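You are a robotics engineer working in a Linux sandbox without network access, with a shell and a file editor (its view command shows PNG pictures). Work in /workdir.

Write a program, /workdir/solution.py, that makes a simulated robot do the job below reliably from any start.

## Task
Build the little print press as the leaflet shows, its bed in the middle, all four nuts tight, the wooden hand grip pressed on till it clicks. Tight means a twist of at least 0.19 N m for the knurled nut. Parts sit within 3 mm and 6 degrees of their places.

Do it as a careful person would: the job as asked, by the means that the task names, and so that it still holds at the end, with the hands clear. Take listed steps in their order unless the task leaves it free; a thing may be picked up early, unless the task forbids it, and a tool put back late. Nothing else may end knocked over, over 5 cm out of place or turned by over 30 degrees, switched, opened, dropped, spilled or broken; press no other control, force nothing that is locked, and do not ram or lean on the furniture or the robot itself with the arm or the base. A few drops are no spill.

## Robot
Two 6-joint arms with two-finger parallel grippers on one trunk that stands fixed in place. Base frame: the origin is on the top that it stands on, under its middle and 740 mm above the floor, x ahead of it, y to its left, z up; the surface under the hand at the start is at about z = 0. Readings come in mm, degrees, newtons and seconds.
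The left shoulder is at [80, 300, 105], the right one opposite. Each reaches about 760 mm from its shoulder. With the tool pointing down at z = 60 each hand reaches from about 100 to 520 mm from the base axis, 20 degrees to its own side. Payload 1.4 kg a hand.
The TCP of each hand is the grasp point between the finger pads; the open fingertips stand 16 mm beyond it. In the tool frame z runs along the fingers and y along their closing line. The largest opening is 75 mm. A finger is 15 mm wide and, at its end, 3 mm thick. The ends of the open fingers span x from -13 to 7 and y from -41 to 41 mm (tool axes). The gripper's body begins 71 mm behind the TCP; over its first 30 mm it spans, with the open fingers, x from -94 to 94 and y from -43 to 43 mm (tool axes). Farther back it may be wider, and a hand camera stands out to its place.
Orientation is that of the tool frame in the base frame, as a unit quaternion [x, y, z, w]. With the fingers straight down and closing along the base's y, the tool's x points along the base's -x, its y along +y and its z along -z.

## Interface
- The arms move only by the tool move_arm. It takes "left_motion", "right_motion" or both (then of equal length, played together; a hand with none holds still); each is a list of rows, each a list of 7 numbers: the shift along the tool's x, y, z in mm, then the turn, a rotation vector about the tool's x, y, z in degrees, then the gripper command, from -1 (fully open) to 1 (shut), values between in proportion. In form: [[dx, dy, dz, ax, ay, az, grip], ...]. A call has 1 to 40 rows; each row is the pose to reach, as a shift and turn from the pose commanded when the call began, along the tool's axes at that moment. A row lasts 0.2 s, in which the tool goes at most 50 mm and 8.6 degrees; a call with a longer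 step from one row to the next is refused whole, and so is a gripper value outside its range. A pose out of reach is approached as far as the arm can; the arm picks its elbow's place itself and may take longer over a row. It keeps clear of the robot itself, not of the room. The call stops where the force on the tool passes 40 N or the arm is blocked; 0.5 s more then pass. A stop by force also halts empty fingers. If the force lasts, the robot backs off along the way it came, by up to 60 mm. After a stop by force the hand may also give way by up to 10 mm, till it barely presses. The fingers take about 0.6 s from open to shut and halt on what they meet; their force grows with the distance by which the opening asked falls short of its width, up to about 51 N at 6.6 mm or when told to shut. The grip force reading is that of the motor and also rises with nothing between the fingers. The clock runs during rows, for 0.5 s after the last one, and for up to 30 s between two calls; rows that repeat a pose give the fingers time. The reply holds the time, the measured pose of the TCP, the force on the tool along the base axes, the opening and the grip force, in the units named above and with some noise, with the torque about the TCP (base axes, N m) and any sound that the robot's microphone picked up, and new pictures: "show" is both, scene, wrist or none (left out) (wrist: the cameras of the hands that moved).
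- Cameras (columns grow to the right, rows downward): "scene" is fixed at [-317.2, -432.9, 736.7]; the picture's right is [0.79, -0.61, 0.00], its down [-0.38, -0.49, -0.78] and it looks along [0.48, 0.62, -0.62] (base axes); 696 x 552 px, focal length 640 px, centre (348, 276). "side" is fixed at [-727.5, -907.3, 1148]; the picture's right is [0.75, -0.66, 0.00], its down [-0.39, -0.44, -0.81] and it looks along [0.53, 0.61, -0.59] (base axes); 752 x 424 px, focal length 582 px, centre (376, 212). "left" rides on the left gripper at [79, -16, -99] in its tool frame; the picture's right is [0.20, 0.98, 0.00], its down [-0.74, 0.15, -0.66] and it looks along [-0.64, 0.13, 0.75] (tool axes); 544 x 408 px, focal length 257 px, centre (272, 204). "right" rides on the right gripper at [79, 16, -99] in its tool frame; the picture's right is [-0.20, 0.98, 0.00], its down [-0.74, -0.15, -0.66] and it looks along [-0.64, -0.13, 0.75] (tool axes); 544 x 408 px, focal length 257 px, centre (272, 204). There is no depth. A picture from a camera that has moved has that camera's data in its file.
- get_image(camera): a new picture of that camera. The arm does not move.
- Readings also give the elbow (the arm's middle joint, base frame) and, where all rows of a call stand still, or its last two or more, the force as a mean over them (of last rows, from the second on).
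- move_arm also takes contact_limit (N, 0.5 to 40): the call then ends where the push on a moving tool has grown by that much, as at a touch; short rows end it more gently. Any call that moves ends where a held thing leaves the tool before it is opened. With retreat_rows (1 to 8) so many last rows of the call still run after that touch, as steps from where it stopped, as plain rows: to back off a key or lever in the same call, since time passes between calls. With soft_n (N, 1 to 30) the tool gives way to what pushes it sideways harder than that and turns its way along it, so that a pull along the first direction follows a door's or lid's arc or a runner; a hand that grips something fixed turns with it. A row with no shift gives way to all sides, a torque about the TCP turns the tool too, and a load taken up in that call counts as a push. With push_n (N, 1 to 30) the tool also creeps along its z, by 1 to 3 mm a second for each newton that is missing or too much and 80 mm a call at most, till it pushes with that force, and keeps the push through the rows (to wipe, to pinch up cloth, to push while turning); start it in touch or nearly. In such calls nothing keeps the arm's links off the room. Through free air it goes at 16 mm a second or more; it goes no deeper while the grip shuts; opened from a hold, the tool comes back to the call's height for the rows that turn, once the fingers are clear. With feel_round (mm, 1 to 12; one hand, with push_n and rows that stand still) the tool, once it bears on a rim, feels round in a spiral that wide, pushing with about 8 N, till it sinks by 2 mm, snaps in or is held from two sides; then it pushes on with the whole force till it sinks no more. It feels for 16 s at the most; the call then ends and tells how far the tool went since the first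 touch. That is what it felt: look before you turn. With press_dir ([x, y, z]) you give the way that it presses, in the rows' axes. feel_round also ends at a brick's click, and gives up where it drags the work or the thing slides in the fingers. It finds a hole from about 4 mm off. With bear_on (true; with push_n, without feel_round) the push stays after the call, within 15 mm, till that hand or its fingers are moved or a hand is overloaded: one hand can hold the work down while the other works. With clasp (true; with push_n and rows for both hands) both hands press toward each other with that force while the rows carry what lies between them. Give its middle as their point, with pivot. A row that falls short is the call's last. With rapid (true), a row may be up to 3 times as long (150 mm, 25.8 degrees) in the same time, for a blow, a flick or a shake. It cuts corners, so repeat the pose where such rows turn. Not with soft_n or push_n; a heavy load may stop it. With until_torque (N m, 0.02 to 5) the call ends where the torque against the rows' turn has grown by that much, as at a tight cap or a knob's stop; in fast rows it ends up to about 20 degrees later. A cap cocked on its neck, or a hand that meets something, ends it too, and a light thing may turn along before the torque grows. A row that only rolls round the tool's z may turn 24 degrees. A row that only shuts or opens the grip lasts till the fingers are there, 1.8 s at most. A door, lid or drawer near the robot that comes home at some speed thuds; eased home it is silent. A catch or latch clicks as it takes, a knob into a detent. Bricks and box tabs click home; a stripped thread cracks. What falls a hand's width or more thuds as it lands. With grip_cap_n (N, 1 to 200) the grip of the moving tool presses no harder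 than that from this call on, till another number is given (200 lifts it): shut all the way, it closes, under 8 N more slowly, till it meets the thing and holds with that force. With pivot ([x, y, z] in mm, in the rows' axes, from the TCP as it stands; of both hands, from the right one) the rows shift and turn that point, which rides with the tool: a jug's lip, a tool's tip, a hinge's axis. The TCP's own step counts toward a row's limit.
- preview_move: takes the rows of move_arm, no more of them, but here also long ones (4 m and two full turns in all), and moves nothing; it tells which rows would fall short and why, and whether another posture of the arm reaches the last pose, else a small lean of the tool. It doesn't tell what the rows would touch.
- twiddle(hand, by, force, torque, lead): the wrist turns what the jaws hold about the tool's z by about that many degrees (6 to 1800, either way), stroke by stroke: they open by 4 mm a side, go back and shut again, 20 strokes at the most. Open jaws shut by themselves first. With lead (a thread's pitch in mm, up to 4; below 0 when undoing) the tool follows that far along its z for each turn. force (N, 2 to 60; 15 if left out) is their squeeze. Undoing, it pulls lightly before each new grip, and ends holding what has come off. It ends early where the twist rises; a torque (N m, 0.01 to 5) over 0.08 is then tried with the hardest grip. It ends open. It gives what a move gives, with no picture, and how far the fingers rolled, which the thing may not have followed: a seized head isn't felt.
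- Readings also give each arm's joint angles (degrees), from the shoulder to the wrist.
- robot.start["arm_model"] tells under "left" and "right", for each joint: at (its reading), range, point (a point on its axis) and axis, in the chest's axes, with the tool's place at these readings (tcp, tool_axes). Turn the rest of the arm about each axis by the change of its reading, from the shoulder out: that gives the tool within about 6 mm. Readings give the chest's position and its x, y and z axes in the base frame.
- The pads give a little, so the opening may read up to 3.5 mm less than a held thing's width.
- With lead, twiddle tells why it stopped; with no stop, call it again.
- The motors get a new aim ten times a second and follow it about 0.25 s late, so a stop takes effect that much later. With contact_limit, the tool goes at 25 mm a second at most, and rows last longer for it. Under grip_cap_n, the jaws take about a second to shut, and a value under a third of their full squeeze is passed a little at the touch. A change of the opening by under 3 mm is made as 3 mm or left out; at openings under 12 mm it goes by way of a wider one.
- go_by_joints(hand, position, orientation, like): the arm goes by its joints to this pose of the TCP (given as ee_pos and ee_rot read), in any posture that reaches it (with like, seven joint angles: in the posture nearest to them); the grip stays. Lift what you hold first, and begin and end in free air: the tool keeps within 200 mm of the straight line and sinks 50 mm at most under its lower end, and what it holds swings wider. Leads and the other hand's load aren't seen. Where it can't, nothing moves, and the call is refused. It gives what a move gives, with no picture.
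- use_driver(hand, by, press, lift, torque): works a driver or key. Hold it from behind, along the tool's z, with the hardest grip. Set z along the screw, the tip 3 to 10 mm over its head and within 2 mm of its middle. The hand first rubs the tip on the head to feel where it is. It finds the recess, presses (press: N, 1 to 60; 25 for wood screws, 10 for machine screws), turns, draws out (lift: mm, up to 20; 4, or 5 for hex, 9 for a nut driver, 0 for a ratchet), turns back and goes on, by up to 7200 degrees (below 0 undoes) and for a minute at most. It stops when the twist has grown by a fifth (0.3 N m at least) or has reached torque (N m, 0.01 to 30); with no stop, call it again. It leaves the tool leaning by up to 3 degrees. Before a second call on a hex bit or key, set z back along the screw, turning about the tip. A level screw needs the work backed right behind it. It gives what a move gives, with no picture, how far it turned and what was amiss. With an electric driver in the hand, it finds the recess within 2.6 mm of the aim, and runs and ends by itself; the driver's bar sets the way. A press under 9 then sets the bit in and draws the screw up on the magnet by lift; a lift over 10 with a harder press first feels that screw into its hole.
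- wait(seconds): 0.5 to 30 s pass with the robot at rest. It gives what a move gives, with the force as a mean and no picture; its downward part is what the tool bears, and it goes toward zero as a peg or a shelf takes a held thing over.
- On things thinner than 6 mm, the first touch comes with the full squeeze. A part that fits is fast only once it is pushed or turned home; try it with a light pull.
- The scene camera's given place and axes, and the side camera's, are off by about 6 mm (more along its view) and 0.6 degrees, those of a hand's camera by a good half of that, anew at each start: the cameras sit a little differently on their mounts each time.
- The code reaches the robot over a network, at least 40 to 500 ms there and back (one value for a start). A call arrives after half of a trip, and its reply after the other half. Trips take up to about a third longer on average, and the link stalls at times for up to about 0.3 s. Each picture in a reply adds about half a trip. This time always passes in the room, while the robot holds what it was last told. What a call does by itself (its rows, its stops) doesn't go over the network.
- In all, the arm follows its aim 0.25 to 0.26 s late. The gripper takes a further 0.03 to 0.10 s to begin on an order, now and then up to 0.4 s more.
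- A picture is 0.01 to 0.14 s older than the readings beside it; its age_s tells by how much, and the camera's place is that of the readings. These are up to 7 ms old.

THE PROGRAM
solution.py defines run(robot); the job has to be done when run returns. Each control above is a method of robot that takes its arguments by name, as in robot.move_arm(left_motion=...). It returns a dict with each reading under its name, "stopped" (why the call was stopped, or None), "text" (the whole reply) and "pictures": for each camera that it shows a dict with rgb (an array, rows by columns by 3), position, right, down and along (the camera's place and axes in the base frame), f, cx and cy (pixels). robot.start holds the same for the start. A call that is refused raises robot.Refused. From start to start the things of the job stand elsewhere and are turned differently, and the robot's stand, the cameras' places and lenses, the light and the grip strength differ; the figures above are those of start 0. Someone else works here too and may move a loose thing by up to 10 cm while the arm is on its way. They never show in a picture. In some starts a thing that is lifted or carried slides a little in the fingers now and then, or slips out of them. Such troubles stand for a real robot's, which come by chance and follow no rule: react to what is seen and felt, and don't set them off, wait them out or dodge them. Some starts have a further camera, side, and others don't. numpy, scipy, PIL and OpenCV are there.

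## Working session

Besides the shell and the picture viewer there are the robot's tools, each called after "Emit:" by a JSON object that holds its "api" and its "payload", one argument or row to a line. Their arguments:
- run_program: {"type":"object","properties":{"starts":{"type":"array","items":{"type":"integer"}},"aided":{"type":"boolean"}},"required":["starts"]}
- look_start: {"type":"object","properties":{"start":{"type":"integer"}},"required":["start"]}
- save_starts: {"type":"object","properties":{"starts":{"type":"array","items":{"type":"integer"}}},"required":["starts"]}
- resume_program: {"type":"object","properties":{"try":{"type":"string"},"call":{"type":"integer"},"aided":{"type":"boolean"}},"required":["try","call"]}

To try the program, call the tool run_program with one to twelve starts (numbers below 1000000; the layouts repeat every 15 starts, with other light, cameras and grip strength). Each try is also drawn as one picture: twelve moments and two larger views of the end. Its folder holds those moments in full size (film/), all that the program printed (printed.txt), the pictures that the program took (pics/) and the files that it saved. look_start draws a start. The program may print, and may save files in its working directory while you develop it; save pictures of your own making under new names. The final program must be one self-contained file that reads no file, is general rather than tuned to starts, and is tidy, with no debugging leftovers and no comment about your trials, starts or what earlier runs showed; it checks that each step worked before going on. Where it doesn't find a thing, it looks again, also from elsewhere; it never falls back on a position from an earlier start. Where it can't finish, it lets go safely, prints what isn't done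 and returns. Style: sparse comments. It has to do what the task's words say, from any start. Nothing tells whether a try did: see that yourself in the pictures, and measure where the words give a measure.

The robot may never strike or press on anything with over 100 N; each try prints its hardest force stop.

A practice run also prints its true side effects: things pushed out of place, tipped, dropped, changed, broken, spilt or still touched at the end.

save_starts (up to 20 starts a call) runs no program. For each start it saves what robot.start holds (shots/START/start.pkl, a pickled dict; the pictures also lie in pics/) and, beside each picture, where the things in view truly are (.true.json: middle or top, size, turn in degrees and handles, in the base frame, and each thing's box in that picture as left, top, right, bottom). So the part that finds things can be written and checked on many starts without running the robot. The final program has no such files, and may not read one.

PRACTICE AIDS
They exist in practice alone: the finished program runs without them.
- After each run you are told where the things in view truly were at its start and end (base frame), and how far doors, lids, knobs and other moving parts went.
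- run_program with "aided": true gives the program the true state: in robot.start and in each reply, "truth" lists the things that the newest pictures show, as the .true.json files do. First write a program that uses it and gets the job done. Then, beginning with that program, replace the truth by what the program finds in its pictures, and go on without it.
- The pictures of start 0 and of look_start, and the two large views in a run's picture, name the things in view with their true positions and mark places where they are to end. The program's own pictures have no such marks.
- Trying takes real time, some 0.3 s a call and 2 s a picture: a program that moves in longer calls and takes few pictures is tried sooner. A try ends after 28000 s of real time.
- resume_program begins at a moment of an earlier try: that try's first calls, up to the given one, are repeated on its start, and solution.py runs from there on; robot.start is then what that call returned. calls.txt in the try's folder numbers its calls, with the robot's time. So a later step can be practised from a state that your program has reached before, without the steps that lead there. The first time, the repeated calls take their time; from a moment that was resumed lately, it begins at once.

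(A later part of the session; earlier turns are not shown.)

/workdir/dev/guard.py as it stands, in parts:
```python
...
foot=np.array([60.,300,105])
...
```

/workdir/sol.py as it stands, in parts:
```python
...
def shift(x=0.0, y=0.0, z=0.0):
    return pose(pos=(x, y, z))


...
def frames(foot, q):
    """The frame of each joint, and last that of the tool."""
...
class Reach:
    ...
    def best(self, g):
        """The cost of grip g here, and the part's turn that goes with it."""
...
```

```bash
cd /workdir && cat > /tmp/g2.py <<'E'
import sys; sys.path[:0]=['/workdir','/workdir/dev']
from guard import *
from scipy.optimize import least_squares
def prep(qs):
    ch=[frames(foot,q) for q in qs]; T=np.array([c[-1] for c in ch]); return np.linalg.inv([c[1] for c in ch])@T,np.linalg.inv([c[0] for c in ch])@T,shift(*-foot)@T
B=[b for b in B if np.linalg.norm(frames(foot,b[0])[-1][:2,3]-foot[:2])<np.linalg.norm(frames(foot,b[0])[-1][:2,3])]
A0=prep([(a+b)/2 for a,b,op in B]); A1=prep([(a+b)/2+3*(a-b) for a,b,op in B]); OP=np.array([b[2] for b in B])
def model(p,K,A,detail=False):
    hs=p[12:].reshape(K,4); P=np.c_[hs[:,:3],np.ones(K)].T
    a,b,c=((x@P)[:,:3] for x in A)
    a=a-np.array([p[0],0,0])[:,None]; a[:,2]-=np.clip(a[:,2],p[1],264)
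    d1=np.linalg.norm(a,axis=1)-40-hs[:,3]
    b1=b.copy(); b1[:,2]-=np.clip(b1[:,2],-105,p[2]); d2=np.linalg.norm(b1,axis=1)-p[3]-hs[:,3]
    b2=b-np.array([p[4],0,p[5]])[:,None]; b2[:,1]-=np.clip(b2[:,1],-p[6],p[6]); d3=np.linalg.norm(b2,axis=1)-p[7]-hs[:,3]
    c[:,0]-=np.clip(c[:,0],-p[8],p[8]); c[:,1]-=np.clip(c[:,1],-p[9],p[9]); c[:,2]-=p[10]; d4=np.linalg.norm(c,axis=1)-p[11]-hs[:,3]
    d=np.stack([d1,d2,d3,d4],1)
    return d if detail else d.min((1,2))
def res(p,K): d=model(p,K,A0); return d*14.4/np.maximum(model(p,K,A1)-d,4)
rng=np.random.default_rng(int(sys.argv[1])); best=None
for it in range(8):
    H=np.array([(0,40,8,15),(0,-40,8,15),(-85,35,-75,25),(-85,-35,-75,25),(0,40,-70,25),(0,-40,-70,25),(85,-17,-107,35),(-44,0,-130,40),(-44,0,-200,40),(-44,0,-40,30)],float)
    K=len(H); p0=np.r_[0,0,-60,45,15,0,10,45,10,70,-105,30,H.ravel()]; p=p0+rng.normal(0,5,len(p0))
    r=least_squares(lambda p:np.r_[res(p,K),(p-p0)*.08],p,loss='soft_l1',f_scale=2,max_nfev=40)
    if best is None or r.cost<best.cost: best=r
p=best.x; d=model(p,K,A0,True); e=res(p,K); print(best.cost,p[:12].round(),np.percentile(e,[0,1,5,25,50,75,95,99,100]))
w=d.reshape(len(d),-1).argmin(1)
for k in range(K): print(p[12:].reshape(K,4)[k].round(),[int((w==j*K+k).sum()) for j in range(4)],'gap effect %.1f'%(np.median(e[(w%K==k)&(OP<50)])-np.median(e[(w%K==k)&(OP>50)])) if (w%K==k).sum()>20 else '')
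for i in np.argsort(-e)[:8]: print(e[i].round(),B[i][0].round(),OP[i],A0[2][i][:3,3].round())
E
export OMP_NUM_THREADS=1; python /tmp/g2.py 0 > /tmp/a 2>&1 & python /tmp/g2.py 1 > /tmp/b 2>&1; wait; cat /tmp/a; head -11 /tmp/b
```

```text
11352.60018338902 [-10. -13. -62.  38.  10.  -3.  -1.  48.   9.  74. -65.  27.] [-38.67 -31.36 -20.39  -3.57   0.2    3.46   9.28  13.8   45.21]
[ 2. 39.  2. 13.] [10, 0, 60, 108] gap effect -13.8
[ -4. -34.  -1.  20.] [7, 0, 55, 125] gap effect -15.3
[-91.  46. -71.  30.] [0, 0, 3, 5] 
[-58. -32. -64.  40.] [3, 0, 22, 7] gap effect -30.5
[ -7.  46. -54.  25.] [38, 0, 168, 11] gap effect -17.6
[ -7. -43. -51.  27.] [23, 0, 146, 26] gap effect -20.7
[  85.  -19. -108.   22.] [246, 0, 139, 4] gap effect -0.2
[ -39.    3. -128.   23.] [0, 0, 0, 0] 
[ -43.   -0. -201.   37.] [0, 0, 0, 0] 
[-28.  26. -39.  37.] [2, 0, 36, 31] gap effect -20.5
45.0 [-99.   1.  27.  85.  20.   7.] 25.0 [  38. -144.    8.]
35.0 [-54. -33.  43.  75. -30.  46.] 75.0 [  23. -123.    1.]
34.0 [-90. -51.  41.  81. -38.  54.] 25.0 [-75. -91.  44.]
31.0 [-53. -24.  46.  71.  -7. -21.] 25.0 [  34. -106.  -30.]
25.0 [ 99. -30.  45.  73. -20.  40.] 75.0 [ 12. 115. -17.]
21.0 [-153.  -54.   43.   63.   -2.    1.] 75.0 [-133.  -63.   43.]
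18.0 [-54. -25.  56.  56.   9. -73.] 75.0 [  74. -127.  -80.]
18.0 [ 79. -28.  47.  70.  14. -26.] 25.0 [  1. 111. -33.]
11255.668111714029 [-17.  -0.  20.  36.  17.  -3.  -3.  38.  13.  79. -64.  18.] [-39.75 -30.91 -20.38  -3.35   0.27   3.5    9.75  13.69  49.25]
[-1. 35.  1. 21.] [0, 0, 77, 119] gap effect -14.6
[ -0. -37.   4.  19.] [0, 0, 44, 113] gap effect -13.9
[-37.  18. -60.  54.] [0, 0, 52, 18] gap effect -24.1
[-18. -27. -55.  49.] [0, 14, 203, 44] gap effect -20.1
[ -5.  46. -55.  28.] [2, 18, 179, 10] gap effect -16.9
[  87.  -19. -109.   26.] [187, 60, 97, 2] gap effect 0.1
[ 77. -26. -93.  16.] [1, 17, 16, 2] gap effect -3.9
[ -44.    0. -130.   40.] [0, 0, 0, 0] 
[ -44.   -0. -200.   40.] [0, 0, 0, 0] 
[-44.  -0. -40.  30.] [0, 0, 0, 0] 
```

```bash
cd /workdir; ls; ls dev src runs; wc -l src/*; cat dev/exp.py; cat solution.py
```

```text
__pycache__
dev
final.py
pics
runs
shots
sol.py
solution.py
src
src_025
src_ctx4
start0
v
dev:
__pycache__
bed.py
build.sh
bv.py
col.py
dbg.py
e.sh
ed.py
exp.py
fake.py
fb.py
fit0.py
guard.py
kin.py
lg.py
lint.py
m2.py
m3.py
m4.py
m5.py
m6.py
m7.py
m8.py
m9.py
mbase.py
meas.py
mw.py
o.sh
parts_param.txt
plot.py
replay.py
resume.txt
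rob.py
seed.py
sheet.py
show.py
t1.py
t2.py
t3.py
t4.py
t5.py
t6.py
top.py
truth.py
vs.py

runs:
002_start3
003_start3
004_start3
005_start13
006_start13
007_start13
010_start1
011_start0
012_start0
012_start2
012_start3
013_start3
013_start4
014_start3
014_start4
015_start3
015_start4
016_start18
016_start3
017_start18
017_start3
018_start3
019_start3
020_start3
021_start3
022_start3
023_start3
024_start30
024_start31
024_start32
024_start33
024_start34
024_start35
024_start36
024_start37
024_start38
024_start39
024_start40
024_start41
025_start47
025_start48
026_start45
026_start46
026_start49
026_start50
027_start50
028_start49
028_start50

src:
a_geom.py
b_parts.py
c_vision.py
d_body.py
e_arm.py
f_scene.py
g_plan.py
h_job.py
   220 src/a_geom.py
   171 src/b_parts.py
   267 src/c_vision.py
   205 src/d_body.py
   142 src/e_arm.py
   344 src/f_scene.py
   281 src/g_plan.py
   553 src/h_job.py
  2183 total
import dbg,sol,pickle,re
from dbg import note
from sol import *
def rows_to(arm,tools,grip):
    out=[]
    for t in tools:
        x=log6(inv(arm.read)@t); out.append(np.r_[x[:3],np.degrees(x[3:]),grip].tolist())
    return out
def fresh(spy):
    sc=Scene(spy); data=[]; rng=np.random.default_rng(int(re.search(r'start(\d+)',__import__('os').getcwd()).group(1)))
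    for arm in sc.arms: arm.follow([arm.q,park_joints(arm)])
    arm=sc.arms[0]
    while len(data)<1300:
        if len(data)==1000 and arm.opening==OPEN: arm.fingers(25)
        a=rng.uniform(-165,140); u=np.array([np.cos(np.radians(a)),np.sin(np.radians(a)),0])
        att=pointing(a+rng.uniform(-115,115),rng.uniform(-35,45),rng.uniform(-20,20))
        p=arm.foot*(1,1,0)+u*rng.uniform(30,130)+(0,0,rng.uniform(15,140))
        if rng.random()<.2:
            p=np.array([*rng.normal(0,35,2),rng.uniform(15,200)]); u=(arm.foot-p)*(1,1,0); u=u/np.linalg.norm(u); u=turn(2,rng.uniform(-80,80))[:3,:3]@u
        end=shift(*p)@att; start=shift(*(u*130+(0,0,rng.uniform(0,50))))@end
        tools=[start]+between(start,end,4.8,90)[:29]; qs=joints(arm.foot,np.array(tools)); ok=leeway(arm.foot,qs)>1.5
        n=np.argmin(ok) if not ok.all() else len(ok)
        if n<12 or np.abs(np.diff(qs[:n],axis=0)).max()>12: continue
        s=arm.read_q; pre=[frames(arm.foot,s+(qs[0]-s)*t)[-1] for t in np.linspace(0,1,11)[1:-1]]
        try: r=spy.r.preview_move(left_motion=rows_to(arm,pre+tools[:n],1-2*arm.opening/OPEN))['text']
        except spy.Refused as e: note(e); continue
        data.append((joints(arm.foot,np.array(pre+tools[:n])),r,arm.opening))
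    pickle.dump(data,open('guard.pkl','wb'))
def resumed(job):
    note('LEFT',job.build())
    for arm in job.scene.arms: job.park(arm)
import sys; sys.path[:0]=['/workdir','/workdir/dev']
import traceback, dbg, seed, exp
from sol import *
def run(robot):
    spy=dbg.Spy(robot)
    try:
        if robot.start['clock']>1: exp.resumed(dbg.load_state(open('/workdir/dev/resume.txt').read().strip(),spy))
        else: exp.fresh(spy)
    except Exception:
        dbg.note(traceback.format_exc()); print(traceback.format_exc()[-100:])
    finally: spy.save()
```

```bash
cd /workdir; cat src/a_geom.py src/b_parts.py
```

```text
"""Assemble the little print press with two soft arms, guided by the hand cameras."""
import collections
import itertools

import cv2
import numpy as np
from scipy import ndimage
from scipy.spatial.transform import Rotation


# ---------------------------------------------------------------- geometry (mm, 4x4 poses)

EYE = np.eye(3)
UP = EYE[2]
RNG = np.random.default_rng(0)


def pose(rot=EYE, pos=(0, 0, 0)):
    m = np.eye(4)
    m[:3, :3], m[:3, 3] = rot, pos
    return m


def shift(x=0.0, y=0.0, z=0.0):
    return pose(pos=(x, y, z))


def turn(axis, degrees):
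    c, s = np.cos(np.radians(degrees)), np.sin(np.radians(degrees))
    i, j = (axis + 1) % 3, (axis + 2) % 3
    m = np.eye(4)
    m[i, i], m[i, j], m[j, i], m[j, j] = c, -s, s, c
    return m


def flat(x, y, z, yaw):
    return shift(x, y, z) @ turn(2, yaw)


def inv(m):
    return pose(m[:3, :3].T, -m[:3, :3].T @ m[:3, 3])


def carry(m, points):
    return np.asarray(points) @ m[:3, :3].T + m[:3, 3]


def exp6(x):
    return pose(cv2.Rodrigues(np.array(x[3:], float))[0], x[:3])


def log6(m):
    return np.r_[m[:3, 3], Rotation.from_matrix(m[:3, :3]).as_rotvec()]


def adjoint(m):
    """Takes a small motion from the axes of m into the axes that m is given in."""
    a = np.zeros((6, 6))
    a[:3, :3] = a[3:, 3:] = m[:3, :3]
    a[:3, 3:] = np.cross(EYE, m[:3, 3]) @ m[:3, :3]
    return a


def spread(mm, degrees):
    return np.diag(np.r_[np.broadcast_to(mm, 3), np.radians(np.broadcast_to(degrees, 3))] ** 2)


def apart(a, b):
    x = log6(inv(a) @ b)
    return np.linalg.norm(x[:3]), np.degrees(np.linalg.norm(x[3:]))


def between(a, b, mm, degrees):
    """Poses on the straight way from a to b, without a."""
    x = log6(inv(a) @ b)
    n = int(max(1, np.ceil(np.linalg.norm(x[:3]) / mm), np.ceil(np.degrees(np.linalg.norm(x[3:])) / degrees)))
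    return [a @ exp6(x * i / n) for i in range(1, n + 1)]


def heading(m):
    return np.degrees(np.arctan2(m[1, 0], m[0, 0]))


def wrap(degrees, period=360):
    return (degrees + period / 2) % period - period / 2


DOWN = turn(1, 180)


def pointing(yaw, pitch=0.0, lean=0.0):
    """The tool's attitude: camera behind, looking along yaw, fingers pitched forward and leant aside."""
    return turn(2, yaw) @ turn(0, lean) @ turn(1, -pitch) @ DOWN


class Shape:
    """Boxes and rods along the axes, with the edges that a camera can find on them."""

    def __init__(self, colour=None, rough=0.0):
        self.colour, self.rough = colour, rough
        self.centres, self.halves, self.axes = np.zeros((0, 3)), np.zeros((0, 3)), np.zeros((0, 3))
        self.painted = np.zeros(0, bool)
        self.lines, self.limbs = [], []

    def solid(self, centre, half, axis=None, painted=True):
        self.centres, self.halves = np.vstack([self.centres, centre]), np.vstack([self.halves, half])
        self.axes = np.vstack([self.axes, np.zeros(3) if axis is None else EYE[axis]])
        self.painted = np.r_[self.painted, painted]
        return self

    def line(self, p, q, step=3.0):
        p, d = np.array(p, float), np.subtract(q, p)
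        n = max(1, int(np.linalg.norm(d) / step))
        self.lines.append((p + np.outer(np.arange(n) + 0.5, d / n), np.tile(d / np.linalg.norm(d), (n, 1)), np.zeros((n, 3))))
        return self

    def loop(self, corners, step=3.0):
        for p, q in zip(corners, np.roll(corners, -1, 0)):
            self.line(p, q, step)
        return self

    def ring(self, centre, axis, radius, n=14):
        a = (np.arange(n)[:, None] + 0.5) * 2 * np.pi / n
        u, v = EYE[(axis + 1) % 3], EYE[(axis + 2) % 3]
        self.lines.append((centre + radius * (np.cos(a) * u + np.sin(a) * v), np.cos(a) * v - np.sin(a) * u, np.zeros((n, 3))))
        return self

    def prism(self, outline, half_width, step=3.0):
        """Edges of an outline in x and z, drawn out along y."""
        for y in (-half_width, half_width):
            self.loop([(x, y, z) for x, z in outline], step)
        for x, z in outline:
            self.line((x, -half_width, z), (x, half_width, z), step * 0.7)
        return self

    def slab(self, half_x, half_y, bottom, top, step=3.0):
        self.solid((0, 0, (bottom + top) / 2), (half_x, half_y, (top - bottom) / 2))
        return self.prism([(-half_x, bottom), (half_x, bottom), (half_x, top), (-half_x, top)], half_y, step)

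    def rod(self, centre, axis, radius, low, high, step=3.0, painted=True):
        middle = np.array(centre, float) + EYE[axis] * (low + high) / 2
        self.solid(middle, np.where(EYE[axis] > 0, (high - low) / 2, radius), axis, painted)
        n = max(1, int((high - low) / step))
        self.limbs.append((middle, axis, radius, ((np.arange(n) + 0.5) / n - 0.5) * (high - low)))
        return self

    def edges(self, eye):
        """Points on the edges, their directions, the way out for those on a rod's side, and each edge's number."""
        lines = list(self.lines)
        for middle, axis, radius, along in self.limbs:
            out = (eye - middle) * (1 - EYE[axis])
            k = min(1.0, radius / np.linalg.norm(out))
            out /= np.linalg.norm(out)
            for side in (1, -1):
                rim = np.tile(k * out + side * np.sqrt(1 - k * k) * np.cross(EYE[axis], out), (len(along), 1))
                lines.append((middle + radius * rim + np.outer(along, EYE[axis]), np.tile(EYE[axis], (len(along), 1)), rim))
        numbers = np.repeat(np.arange(len(lines)), [len(line[0]) for line in lines])
        return *map(np.vstack, zip(*lines)), numbers

    def entry(self, eye, points, grow=0.0):
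        """For each solid and ray from eye to a point (reached at 1): where the ray goes in."""
        d = points - eye
        d = np.where(np.abs(d) < 1e-9, 1e-9, d)[None]
        o, half = (eye - self.centres)[:, None], self.halves[:, None] + grow
        a, b = (-half - o) / d, (half - o) / d
        near, far = np.minimum(a, b).max(2), np.maximum(a, b).min(2)
        rods = self.axes.any(1)
        if rods.any():
            across = 1 - self.axes[rods][:, None]
            dd, od = (d * d * across).sum(2), (o[rods] * d * across).sum(2)
            root = od * od - dd * ((o[rods] ** 2 * across).sum(2) - (half[rods] * across).max(2) ** 2)
            width = np.sqrt(np.maximum(root, 0))
            near[rods] = np.where(root > 0, np.maximum(near[rods], (-od - width) / dd), np.inf)
            far[rods] = np.minimum(far[rods], (width - od) / dd)
        return np.where((near < far) & (far > 0), near, np.inf)

    def distance(self, points):
        d = np.abs(points[None] - self.centres[:, None])
        q = d - self.halves[:, None]
        rods = self.axes.any(1)
        if rods.any():
            axes, half = self.axes[rods][:, None], self.halves[rods][:, None]
            radial = np.sqrt((d[rods] ** 2 * (1 - axes)).sum(2)) - (half * (1 - axes)).max(2)
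            q[rods] = np.stack([radial, (q[rods] * axes).sum(2), np.full_like(radial, -1e3)], 2)
        return (np.sqrt((np.maximum(q, 0) ** 2).sum(2)) + np.minimum(q.max(2), 0)).min(0)

    def moved(self, m):
        """A copy, turned by right angles and shifted."""
        shape, rot = Shape(self.colour, self.rough), m[:3, :3].round()
        shape.centres, shape.painted = carry(m, self.centres), self.painted
        shape.halves, shape.axes = self.halves @ np.abs(rot.T), self.axes @ np.abs(rot.T)
        shape.lines = [(carry(m, points), tangents @ rot.T, outs) for points, tangents, outs in self.lines]
        shape.limbs = [(carry(m, middle), np.abs(rot[:, axis]).argmax(), *rest) for middle, axis, *rest in self.limbs]
        return shape

    def cages(self):
        """For each solid, points that span it."""
        box = np.array(list(itertools.product((1, -1), repeat=3)))
        drum = np.array([(z, np.cos(a), np.sin(a)) for z in (1, -1) for a in np.radians(np.arange(0, 360, 30))])
        return [centre + half * (np.roll(drum, axis.argmax(), 1) if axis.any() else box)
                for centre, half, axis in zip(self.centres, self.halves, self.axes)]

    def bounds(self):
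        return (self.centres - self.halves).min(0), (self.centres + self.halves).max(0)

    def corners(self):
        return np.array(list(itertools.product(*np.transpose(self.bounds()))))

    def core(self):
        """Points spread through the painted solids."""
        points = RNG.uniform(*self.bounds(), (6000, 3))
        paint = Shape()
        for i in np.flatnonzero(self.painted):
            paint.solid(self.centres[i], self.halves[i], self.axes[i].argmax() if self.axes[i].any() else None)
        return points[paint.distance(points) < 0][:400]

    def hull(self):
        """Points on the outside, for clearance checks."""
        points = np.vstack([self.edges(eye)[0] for eye in ((500, 900, 0), (-500, 0, 900))])[::2]
        return np.c_[points, np.zeros(len(points))]


# ---------------------------------------------------------------- the kit

PLATE, POST_TOP = 14.0, 109.0
THREAD, LEAD, TIGHT = 7.5, 1.25, 0.42
POST_X, POST_Y, FORK_X, FORK_Y = 52.0, 28.0, 31.2, 64.9
SIGNS = list(itertools.product((1, -1), repeat=2))


def base_shape():
    shape = Shape("black").slab(69.3, 89.5, 1.5, PLATE, 4)
    floor, top = PLATE + 21.8, PLATE + 34.6
    fork = ((-8.2, PLATE), (8.2, PLATE), (8.2, top), (3.6, top), (3.6, floor), (-3.6, floor), (-3.6, top), (-8.2, top))
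    for sx, sy in SIGNS:
        x, y = sx * POST_X, sy * POST_Y
        shape.rod((x, y, 0), 2, 3.95, PLATE + 1, POST_TOP - 3, 4, False).ring((x, y, POST_TOP), 2, 3.0, 14)
        shape.solid((x, y, POST_TOP - 1.5), (3.3, 3.3, 1.5), 2, False)
        x, y = sx * FORK_X, sy * FORK_Y
        shape.solid((x, y, (PLATE + floor) / 2), (2.4, 8.2, (floor - PLATE) / 2))
        for side in (1, -1):
            shape.solid((x, y + side * 5.9, (PLATE + top) / 2), (2.4, 2.3, (top - PLATE) / 2))
            shape.loop([(x + side * 2.4, y + dy, z) for dy, z in fork], 5)
    return shape


def block_shape(colour, height, notch):
    shape = Shape(colour).solid((0, 0, (height - notch) / 2), (40, 8, (height - notch) / 2))
    cut = [(4.6, height), (4.6, height - notch), (-4.6, height - notch), (-4.6, height)] if notch else []
    shape.prism([(-39.85, 0), (39.85, 0), (39.85, height)] + cut + [(-39.85, height)], 7.88, 2.5)
    for side in (1, -1):
        if notch:
            shape.solid((side * 22.3, 0, height - notch / 2), (17.7, 8, notch / 2))
        shape.ring((side * POST_Y, 0, height), 2, 4.7, 20).ring((side * POST_Y, 0, 0), 2, 4.7, 20)
    return shape


def roller_shape(colour, radius, face, half, pin, back, front):
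    shape = Shape(colour).rod((0, 0, 0), 0, radius, 1 - half, half - 1, 5).solid((0, 0, 0), (half, face, face), 0, False)
    for side, end in ((-1, back), (1, front)):
        shape.ring((side * half, 0, 0), 0, face, int(14 + 2 * radius)).ring((side * end, 0, 0), 0, pin - 0.7, 8)
        shape.rod((0, 0, 0), 0, pin, *sorted((side * half, side * end)), 3, False)
    return shape


def bed_shape():
    return Shape("clay").slab(85.8, 27.75, 0, 8).loop([(30.8, 18.6, 8), (-30.8, 18.6, 8), (-30.8, -18.6, 8), (30.8, -18.6, 8)])


def lino_shape():
    shape = Shape("grey").slab(29.9, 17.9, 0, 8, 2)
    shape.painted[0] = False
    return shape.solid((0, 0, 7.6), (29.95, 17.95, 0.45))


def nut_shape():
    shape = Shape("black", 0.35).rod((0, 0, 0), 2, 12.45, 6, 16, 2).solid((0, 0, 3), (8, 8, 3), 2)
    shape.ring((0, 0, 16), 2, 12.45, 46).ring((0, 0, 6), 2, 12.45, 46).ring((0, 0, 0), 2, 8, 16)
    return shape.ring((0, 0, 16), 2, 4.5, 10).ring((0, 0, 0), 2, 4.5, 10)


def wheel_shape():
    shape = Shape("walnut", 0.4).rod((0, 0, 0), 0, 26, -8.5, 8.5, 2).ring((-8.5, 0, 0), 0, 4.1, 16)
    shape.rod((0, 0, 0), 0, 9.8, 8.5, 12.3, 2, False).ring((12.3, 0, 0), 0, 9.8, 20)
    return shape.ring((-8.5, 0, 0), 0, 26, 50).ring((8.5, 0, 0), 0, 26, 50)


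def rack_shape():
    """The board and cradles round the brass roller."""
    shape = Shape().solid((0, 20, 2.5), (73, 106, 2.5))
    for side, (y, x) in itertools.product((1, -1), ((-60, 50), (0, 50), (55, 32), (105, 32))):
        shape.solid((side * x, y, 13), (4, 8, 13))
    return shape


class Kind:
    """A sort of part in one way of lying. Its x runs along it, and the fingers close along its y.

    along, lows: where the fingertips may take it. turns: the turns that leave it as it was.
    perches: the heights of its origin on its stand. seats: its places on the base. entry: how
    far from its seat it first meets its guides.
    """

    def __init__(self, name, shape, count=1, perches=(), width=0, along=(0,), lows=(), turns=((0, 0), (180, 0)),
                 seats=(), entry=0.0, stand=None):
        self.name, self.shape, self.count, self.perches, self.width = name, shape, count, perches, width
        self.seats, self.entry, self.stand, self.home, self.slots = seats, entry, stand, self, (0,)
        self.family, self.frame, self.tumbles = self, np.eye(4), []
        self.turns = [(turn(2, yaw) @ turn(0, roll), abs(roll) / 20) for yaw, roll in turns]
        self.rolls = any(roll for yaw, roll in turns)
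        self.period = min([yaw for yaw, roll in turns if yaw] + [360])
        self.size, self.rise = np.ptp(shape.bounds(), axis=0).max(), max(0.0, -shape.bounds()[0][2])
        self.span = min(self.size / 2, 45) if self.size > 55 else 0
        self.core, self.hull = shape.core(), shape.hull()
        self.grips = []
        for yaw in (0, 180) if self.period == 360 else (0,):
            for s, low, pitch in itertools.product(along, lows, PITCHES):
                attitude = pointing(yaw, pitch)
                tips = carry(attitude, [(7.5, 0, 16), (-5, 0, 16), (-17, 0, 2)])[:, 2].min()
                grip = shift(s - 10 * attitude[0, 2], 0, low - tips) @ attitude
                cost = abs(s - along[0]) / 18 + abs(low - lows[0]) / 7 + (abs(pitch - 10) / 22) ** 1.5
                self.grips.append((cost, grip))
        self.grips.sort(key=lambda option: option[0])

    def tumble(self, rot, along, lows, turns=((0, 0),), colour=None):
        """Add a way in which the part may lie after a fall."""
        low, high = self.shape.moved(rot).bounds()
        frame = shift(*-(low + high)[:2] / 2, -low[2]) @ rot
        kind = Kind(self.name, self.shape.moved(frame), 0, (), high[1] - low[1], along, lows, turns)
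        kind.family, kind.frame = self, frame
        if colour:
            kind.shape.colour, kind.shape.painted = colour, np.ones_like(kind.shape.painted)
        self.tumbles.append(kind)


PITCHES = (-45, -30, -20, -10, 0, 8, 15, 22, 30, 40, 50)
ROLLS = (0, 15, -15, 30, -30)
ROLLING = tuple(itertools.product((0, 180), ROLLS))
EITHER_WAY, ROUND = ((0, 0), (180, 0)), tuple((yaw, 0) for yaw in range(0, 360, 20))
BLOCK_ALONG = (0, 8, -8, 16, -16)


def block_seats(level):
    return [flat(side * POST_X, 0, PLATE + level, 90) for side in (1, -1)]


BASE = Kind("press base", base_shape())
LEAFLET = Shape().solid((45, 0, 150), (55, 222, 160))
SHORT = Kind("short bearing block", block_shape("teal", 21.9, 8.7), 2, (), 16, BLOCK_ALONG, (10, 13),
             seats=block_seats(0), entry=POST_TOP - PLATE)
GUIDE = Kind("white guide roller", roller_shape("white", 5.6, 4.9, 28.1, 3.0, 38, 38), 2, (11, 21), 12, (0, 10, -10), (-3.5,),
             ROLLING, [flat(0, side * FORK_Y, PLATE + 24.2, 0) for side in (1, -1)], 16.5)
STEEL = Kind("steel roller", roller_shape("grey", 12.9, 12.2, 43, 3.9, 61, 61), 1, (22,), 26, (0, 7, -7, 14), (-8, -6),
             ROLLING, [flat(0, 0, PLATE + 17.2, 0)], 17.5)
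BED = Kind("bed", bed_shape(), 1, (13,), 56, (0, 15, -15, 30, -30, 42, -42, 48, -48), (-2.5, 2),
           seats=[flat(0, 0, PLATE + 30.2, 90)], entry=4.5, stand=Shape().solid((0, 0, 6.5), (60, 22, 6.5)))
LINO = Kind("lino block", lino_shape(), 1, (), 36, (0, 10, -10), (4.5,),
            seats=[flat(0, 0, PLATE + 35.2, 90)], entry=3)
TALL = Kind("tall bearing block", block_shape("red", 38.4, 8.4), 2, (), 16, BLOCK_ALONG, (16, 22, 27),
            seats=block_seats(22), entry=POST_TOP - PLATE - 22)
BRASS = Kind("brass roller", roller_shape("brass", 12.9, 12.2, 43, 3.9, 61, 80), 1, (22,), 26, (0, 7, -7, 14, -14), (-8, -6),
             tuple((0, roll) for roll in ROLLS), [flat(0, 0, PLATE + 56.1, yaw) for yaw in (0, 180)], 17.5, rack_shape())
YOKE = Kind("yoke", block_shape("yellow", 19.8, 0), 2, (), 16, BLOCK_ALONG + (22, -22), (4, 7.5, 11),
            seats=block_seats(60.5), entry=POST_TOP - PLATE - 60.5)
NUT = Kind("nut", nut_shape(), 4, (), 25, (0,), (7,), ROUND,
           [shift(sx * POST_X, sy * POST_Y, PLATE + 80.5) for sx, sy in SIGNS], POST_TOP - PLATE - 80.5)
WHEEL = Kind("hand grip", wheel_shape(), 1, (31,), 52, (0,), (-8,), ((0, 0), (0, 30), (0, -30)),
             [flat(side * 71.5, 0, PLATE + 56.1, 90 - 90 * side) for side in (1, -1)], 17,
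             Shape().solid((0, 0, 2.5), (28, 33, 2.5)).solid((11.8, 0, 8), (2, 26, 7)).solid((-11.8, 0, 8), (2, 26, 7)))
GUIDE.home, GUIDE.slots = BRASS, (55, 105)
STEEL.home, STEEL.slots = BRASS, (-60,)
# How short of their seats these are let go, and how much more is allowed.
STOPS = {NUT: (THREAD, 3.0), WHEEL: (1.5, 3.5)}
BEARERS = {LINO: BED, WHEEL: BRASS}
BED_ENDS = Kind("bed", BED.shape, 1, (), 56, (79, -79, 70, -70), (2, 5.5))
PARTS = (SHORT, GUIDE, STEEL, BED, LINO, TALL, BRASS, YOKE, NUT, WHEEL)

ENDS = (26, -26, 18, -18, 0)
for block in (SHORT, TALL, YOKE):
    block.tumble(turn(0, 90), ENDS, (3,), EITHER_WAY if block is YOKE else ((0, 0),))
    block.tumble(turn(1, 90), (0,), (62, 55), EITHER_WAY if block is YOKE else ((0, 0),))
    if block is not YOKE:
        block.tumble(turn(0, 180), ENDS, (block.shape.bounds()[1][2] - 16,), EITHER_WAY)
BED.tumble(turn(0, 180), (45, -45, 60, -60, 30, -30), (1.8,), EITHER_WAY)
LINO.tumble(turn(0, 180), (18, -18, 12, -12), (1.8,), EITHER_WAY, "pale")
NUT.tumble(turn(0, 180), (0,), (2,), ROUND)
NUT.tumble(turn(1, 90), (3,), (7,))
WHEEL.tumble(turn(1, -90), (0,), (2,), ROUND)
WHEEL.tumble(turn(1, 90), (0,), (5,), ROUND)
# Paints that can be taken for each other.
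ALIKE = (("black",), ("teal",), ("red",), ("yellow", "brass"), ("grey", "white"), ("clay",), ("walnut",), ("pale",))
```

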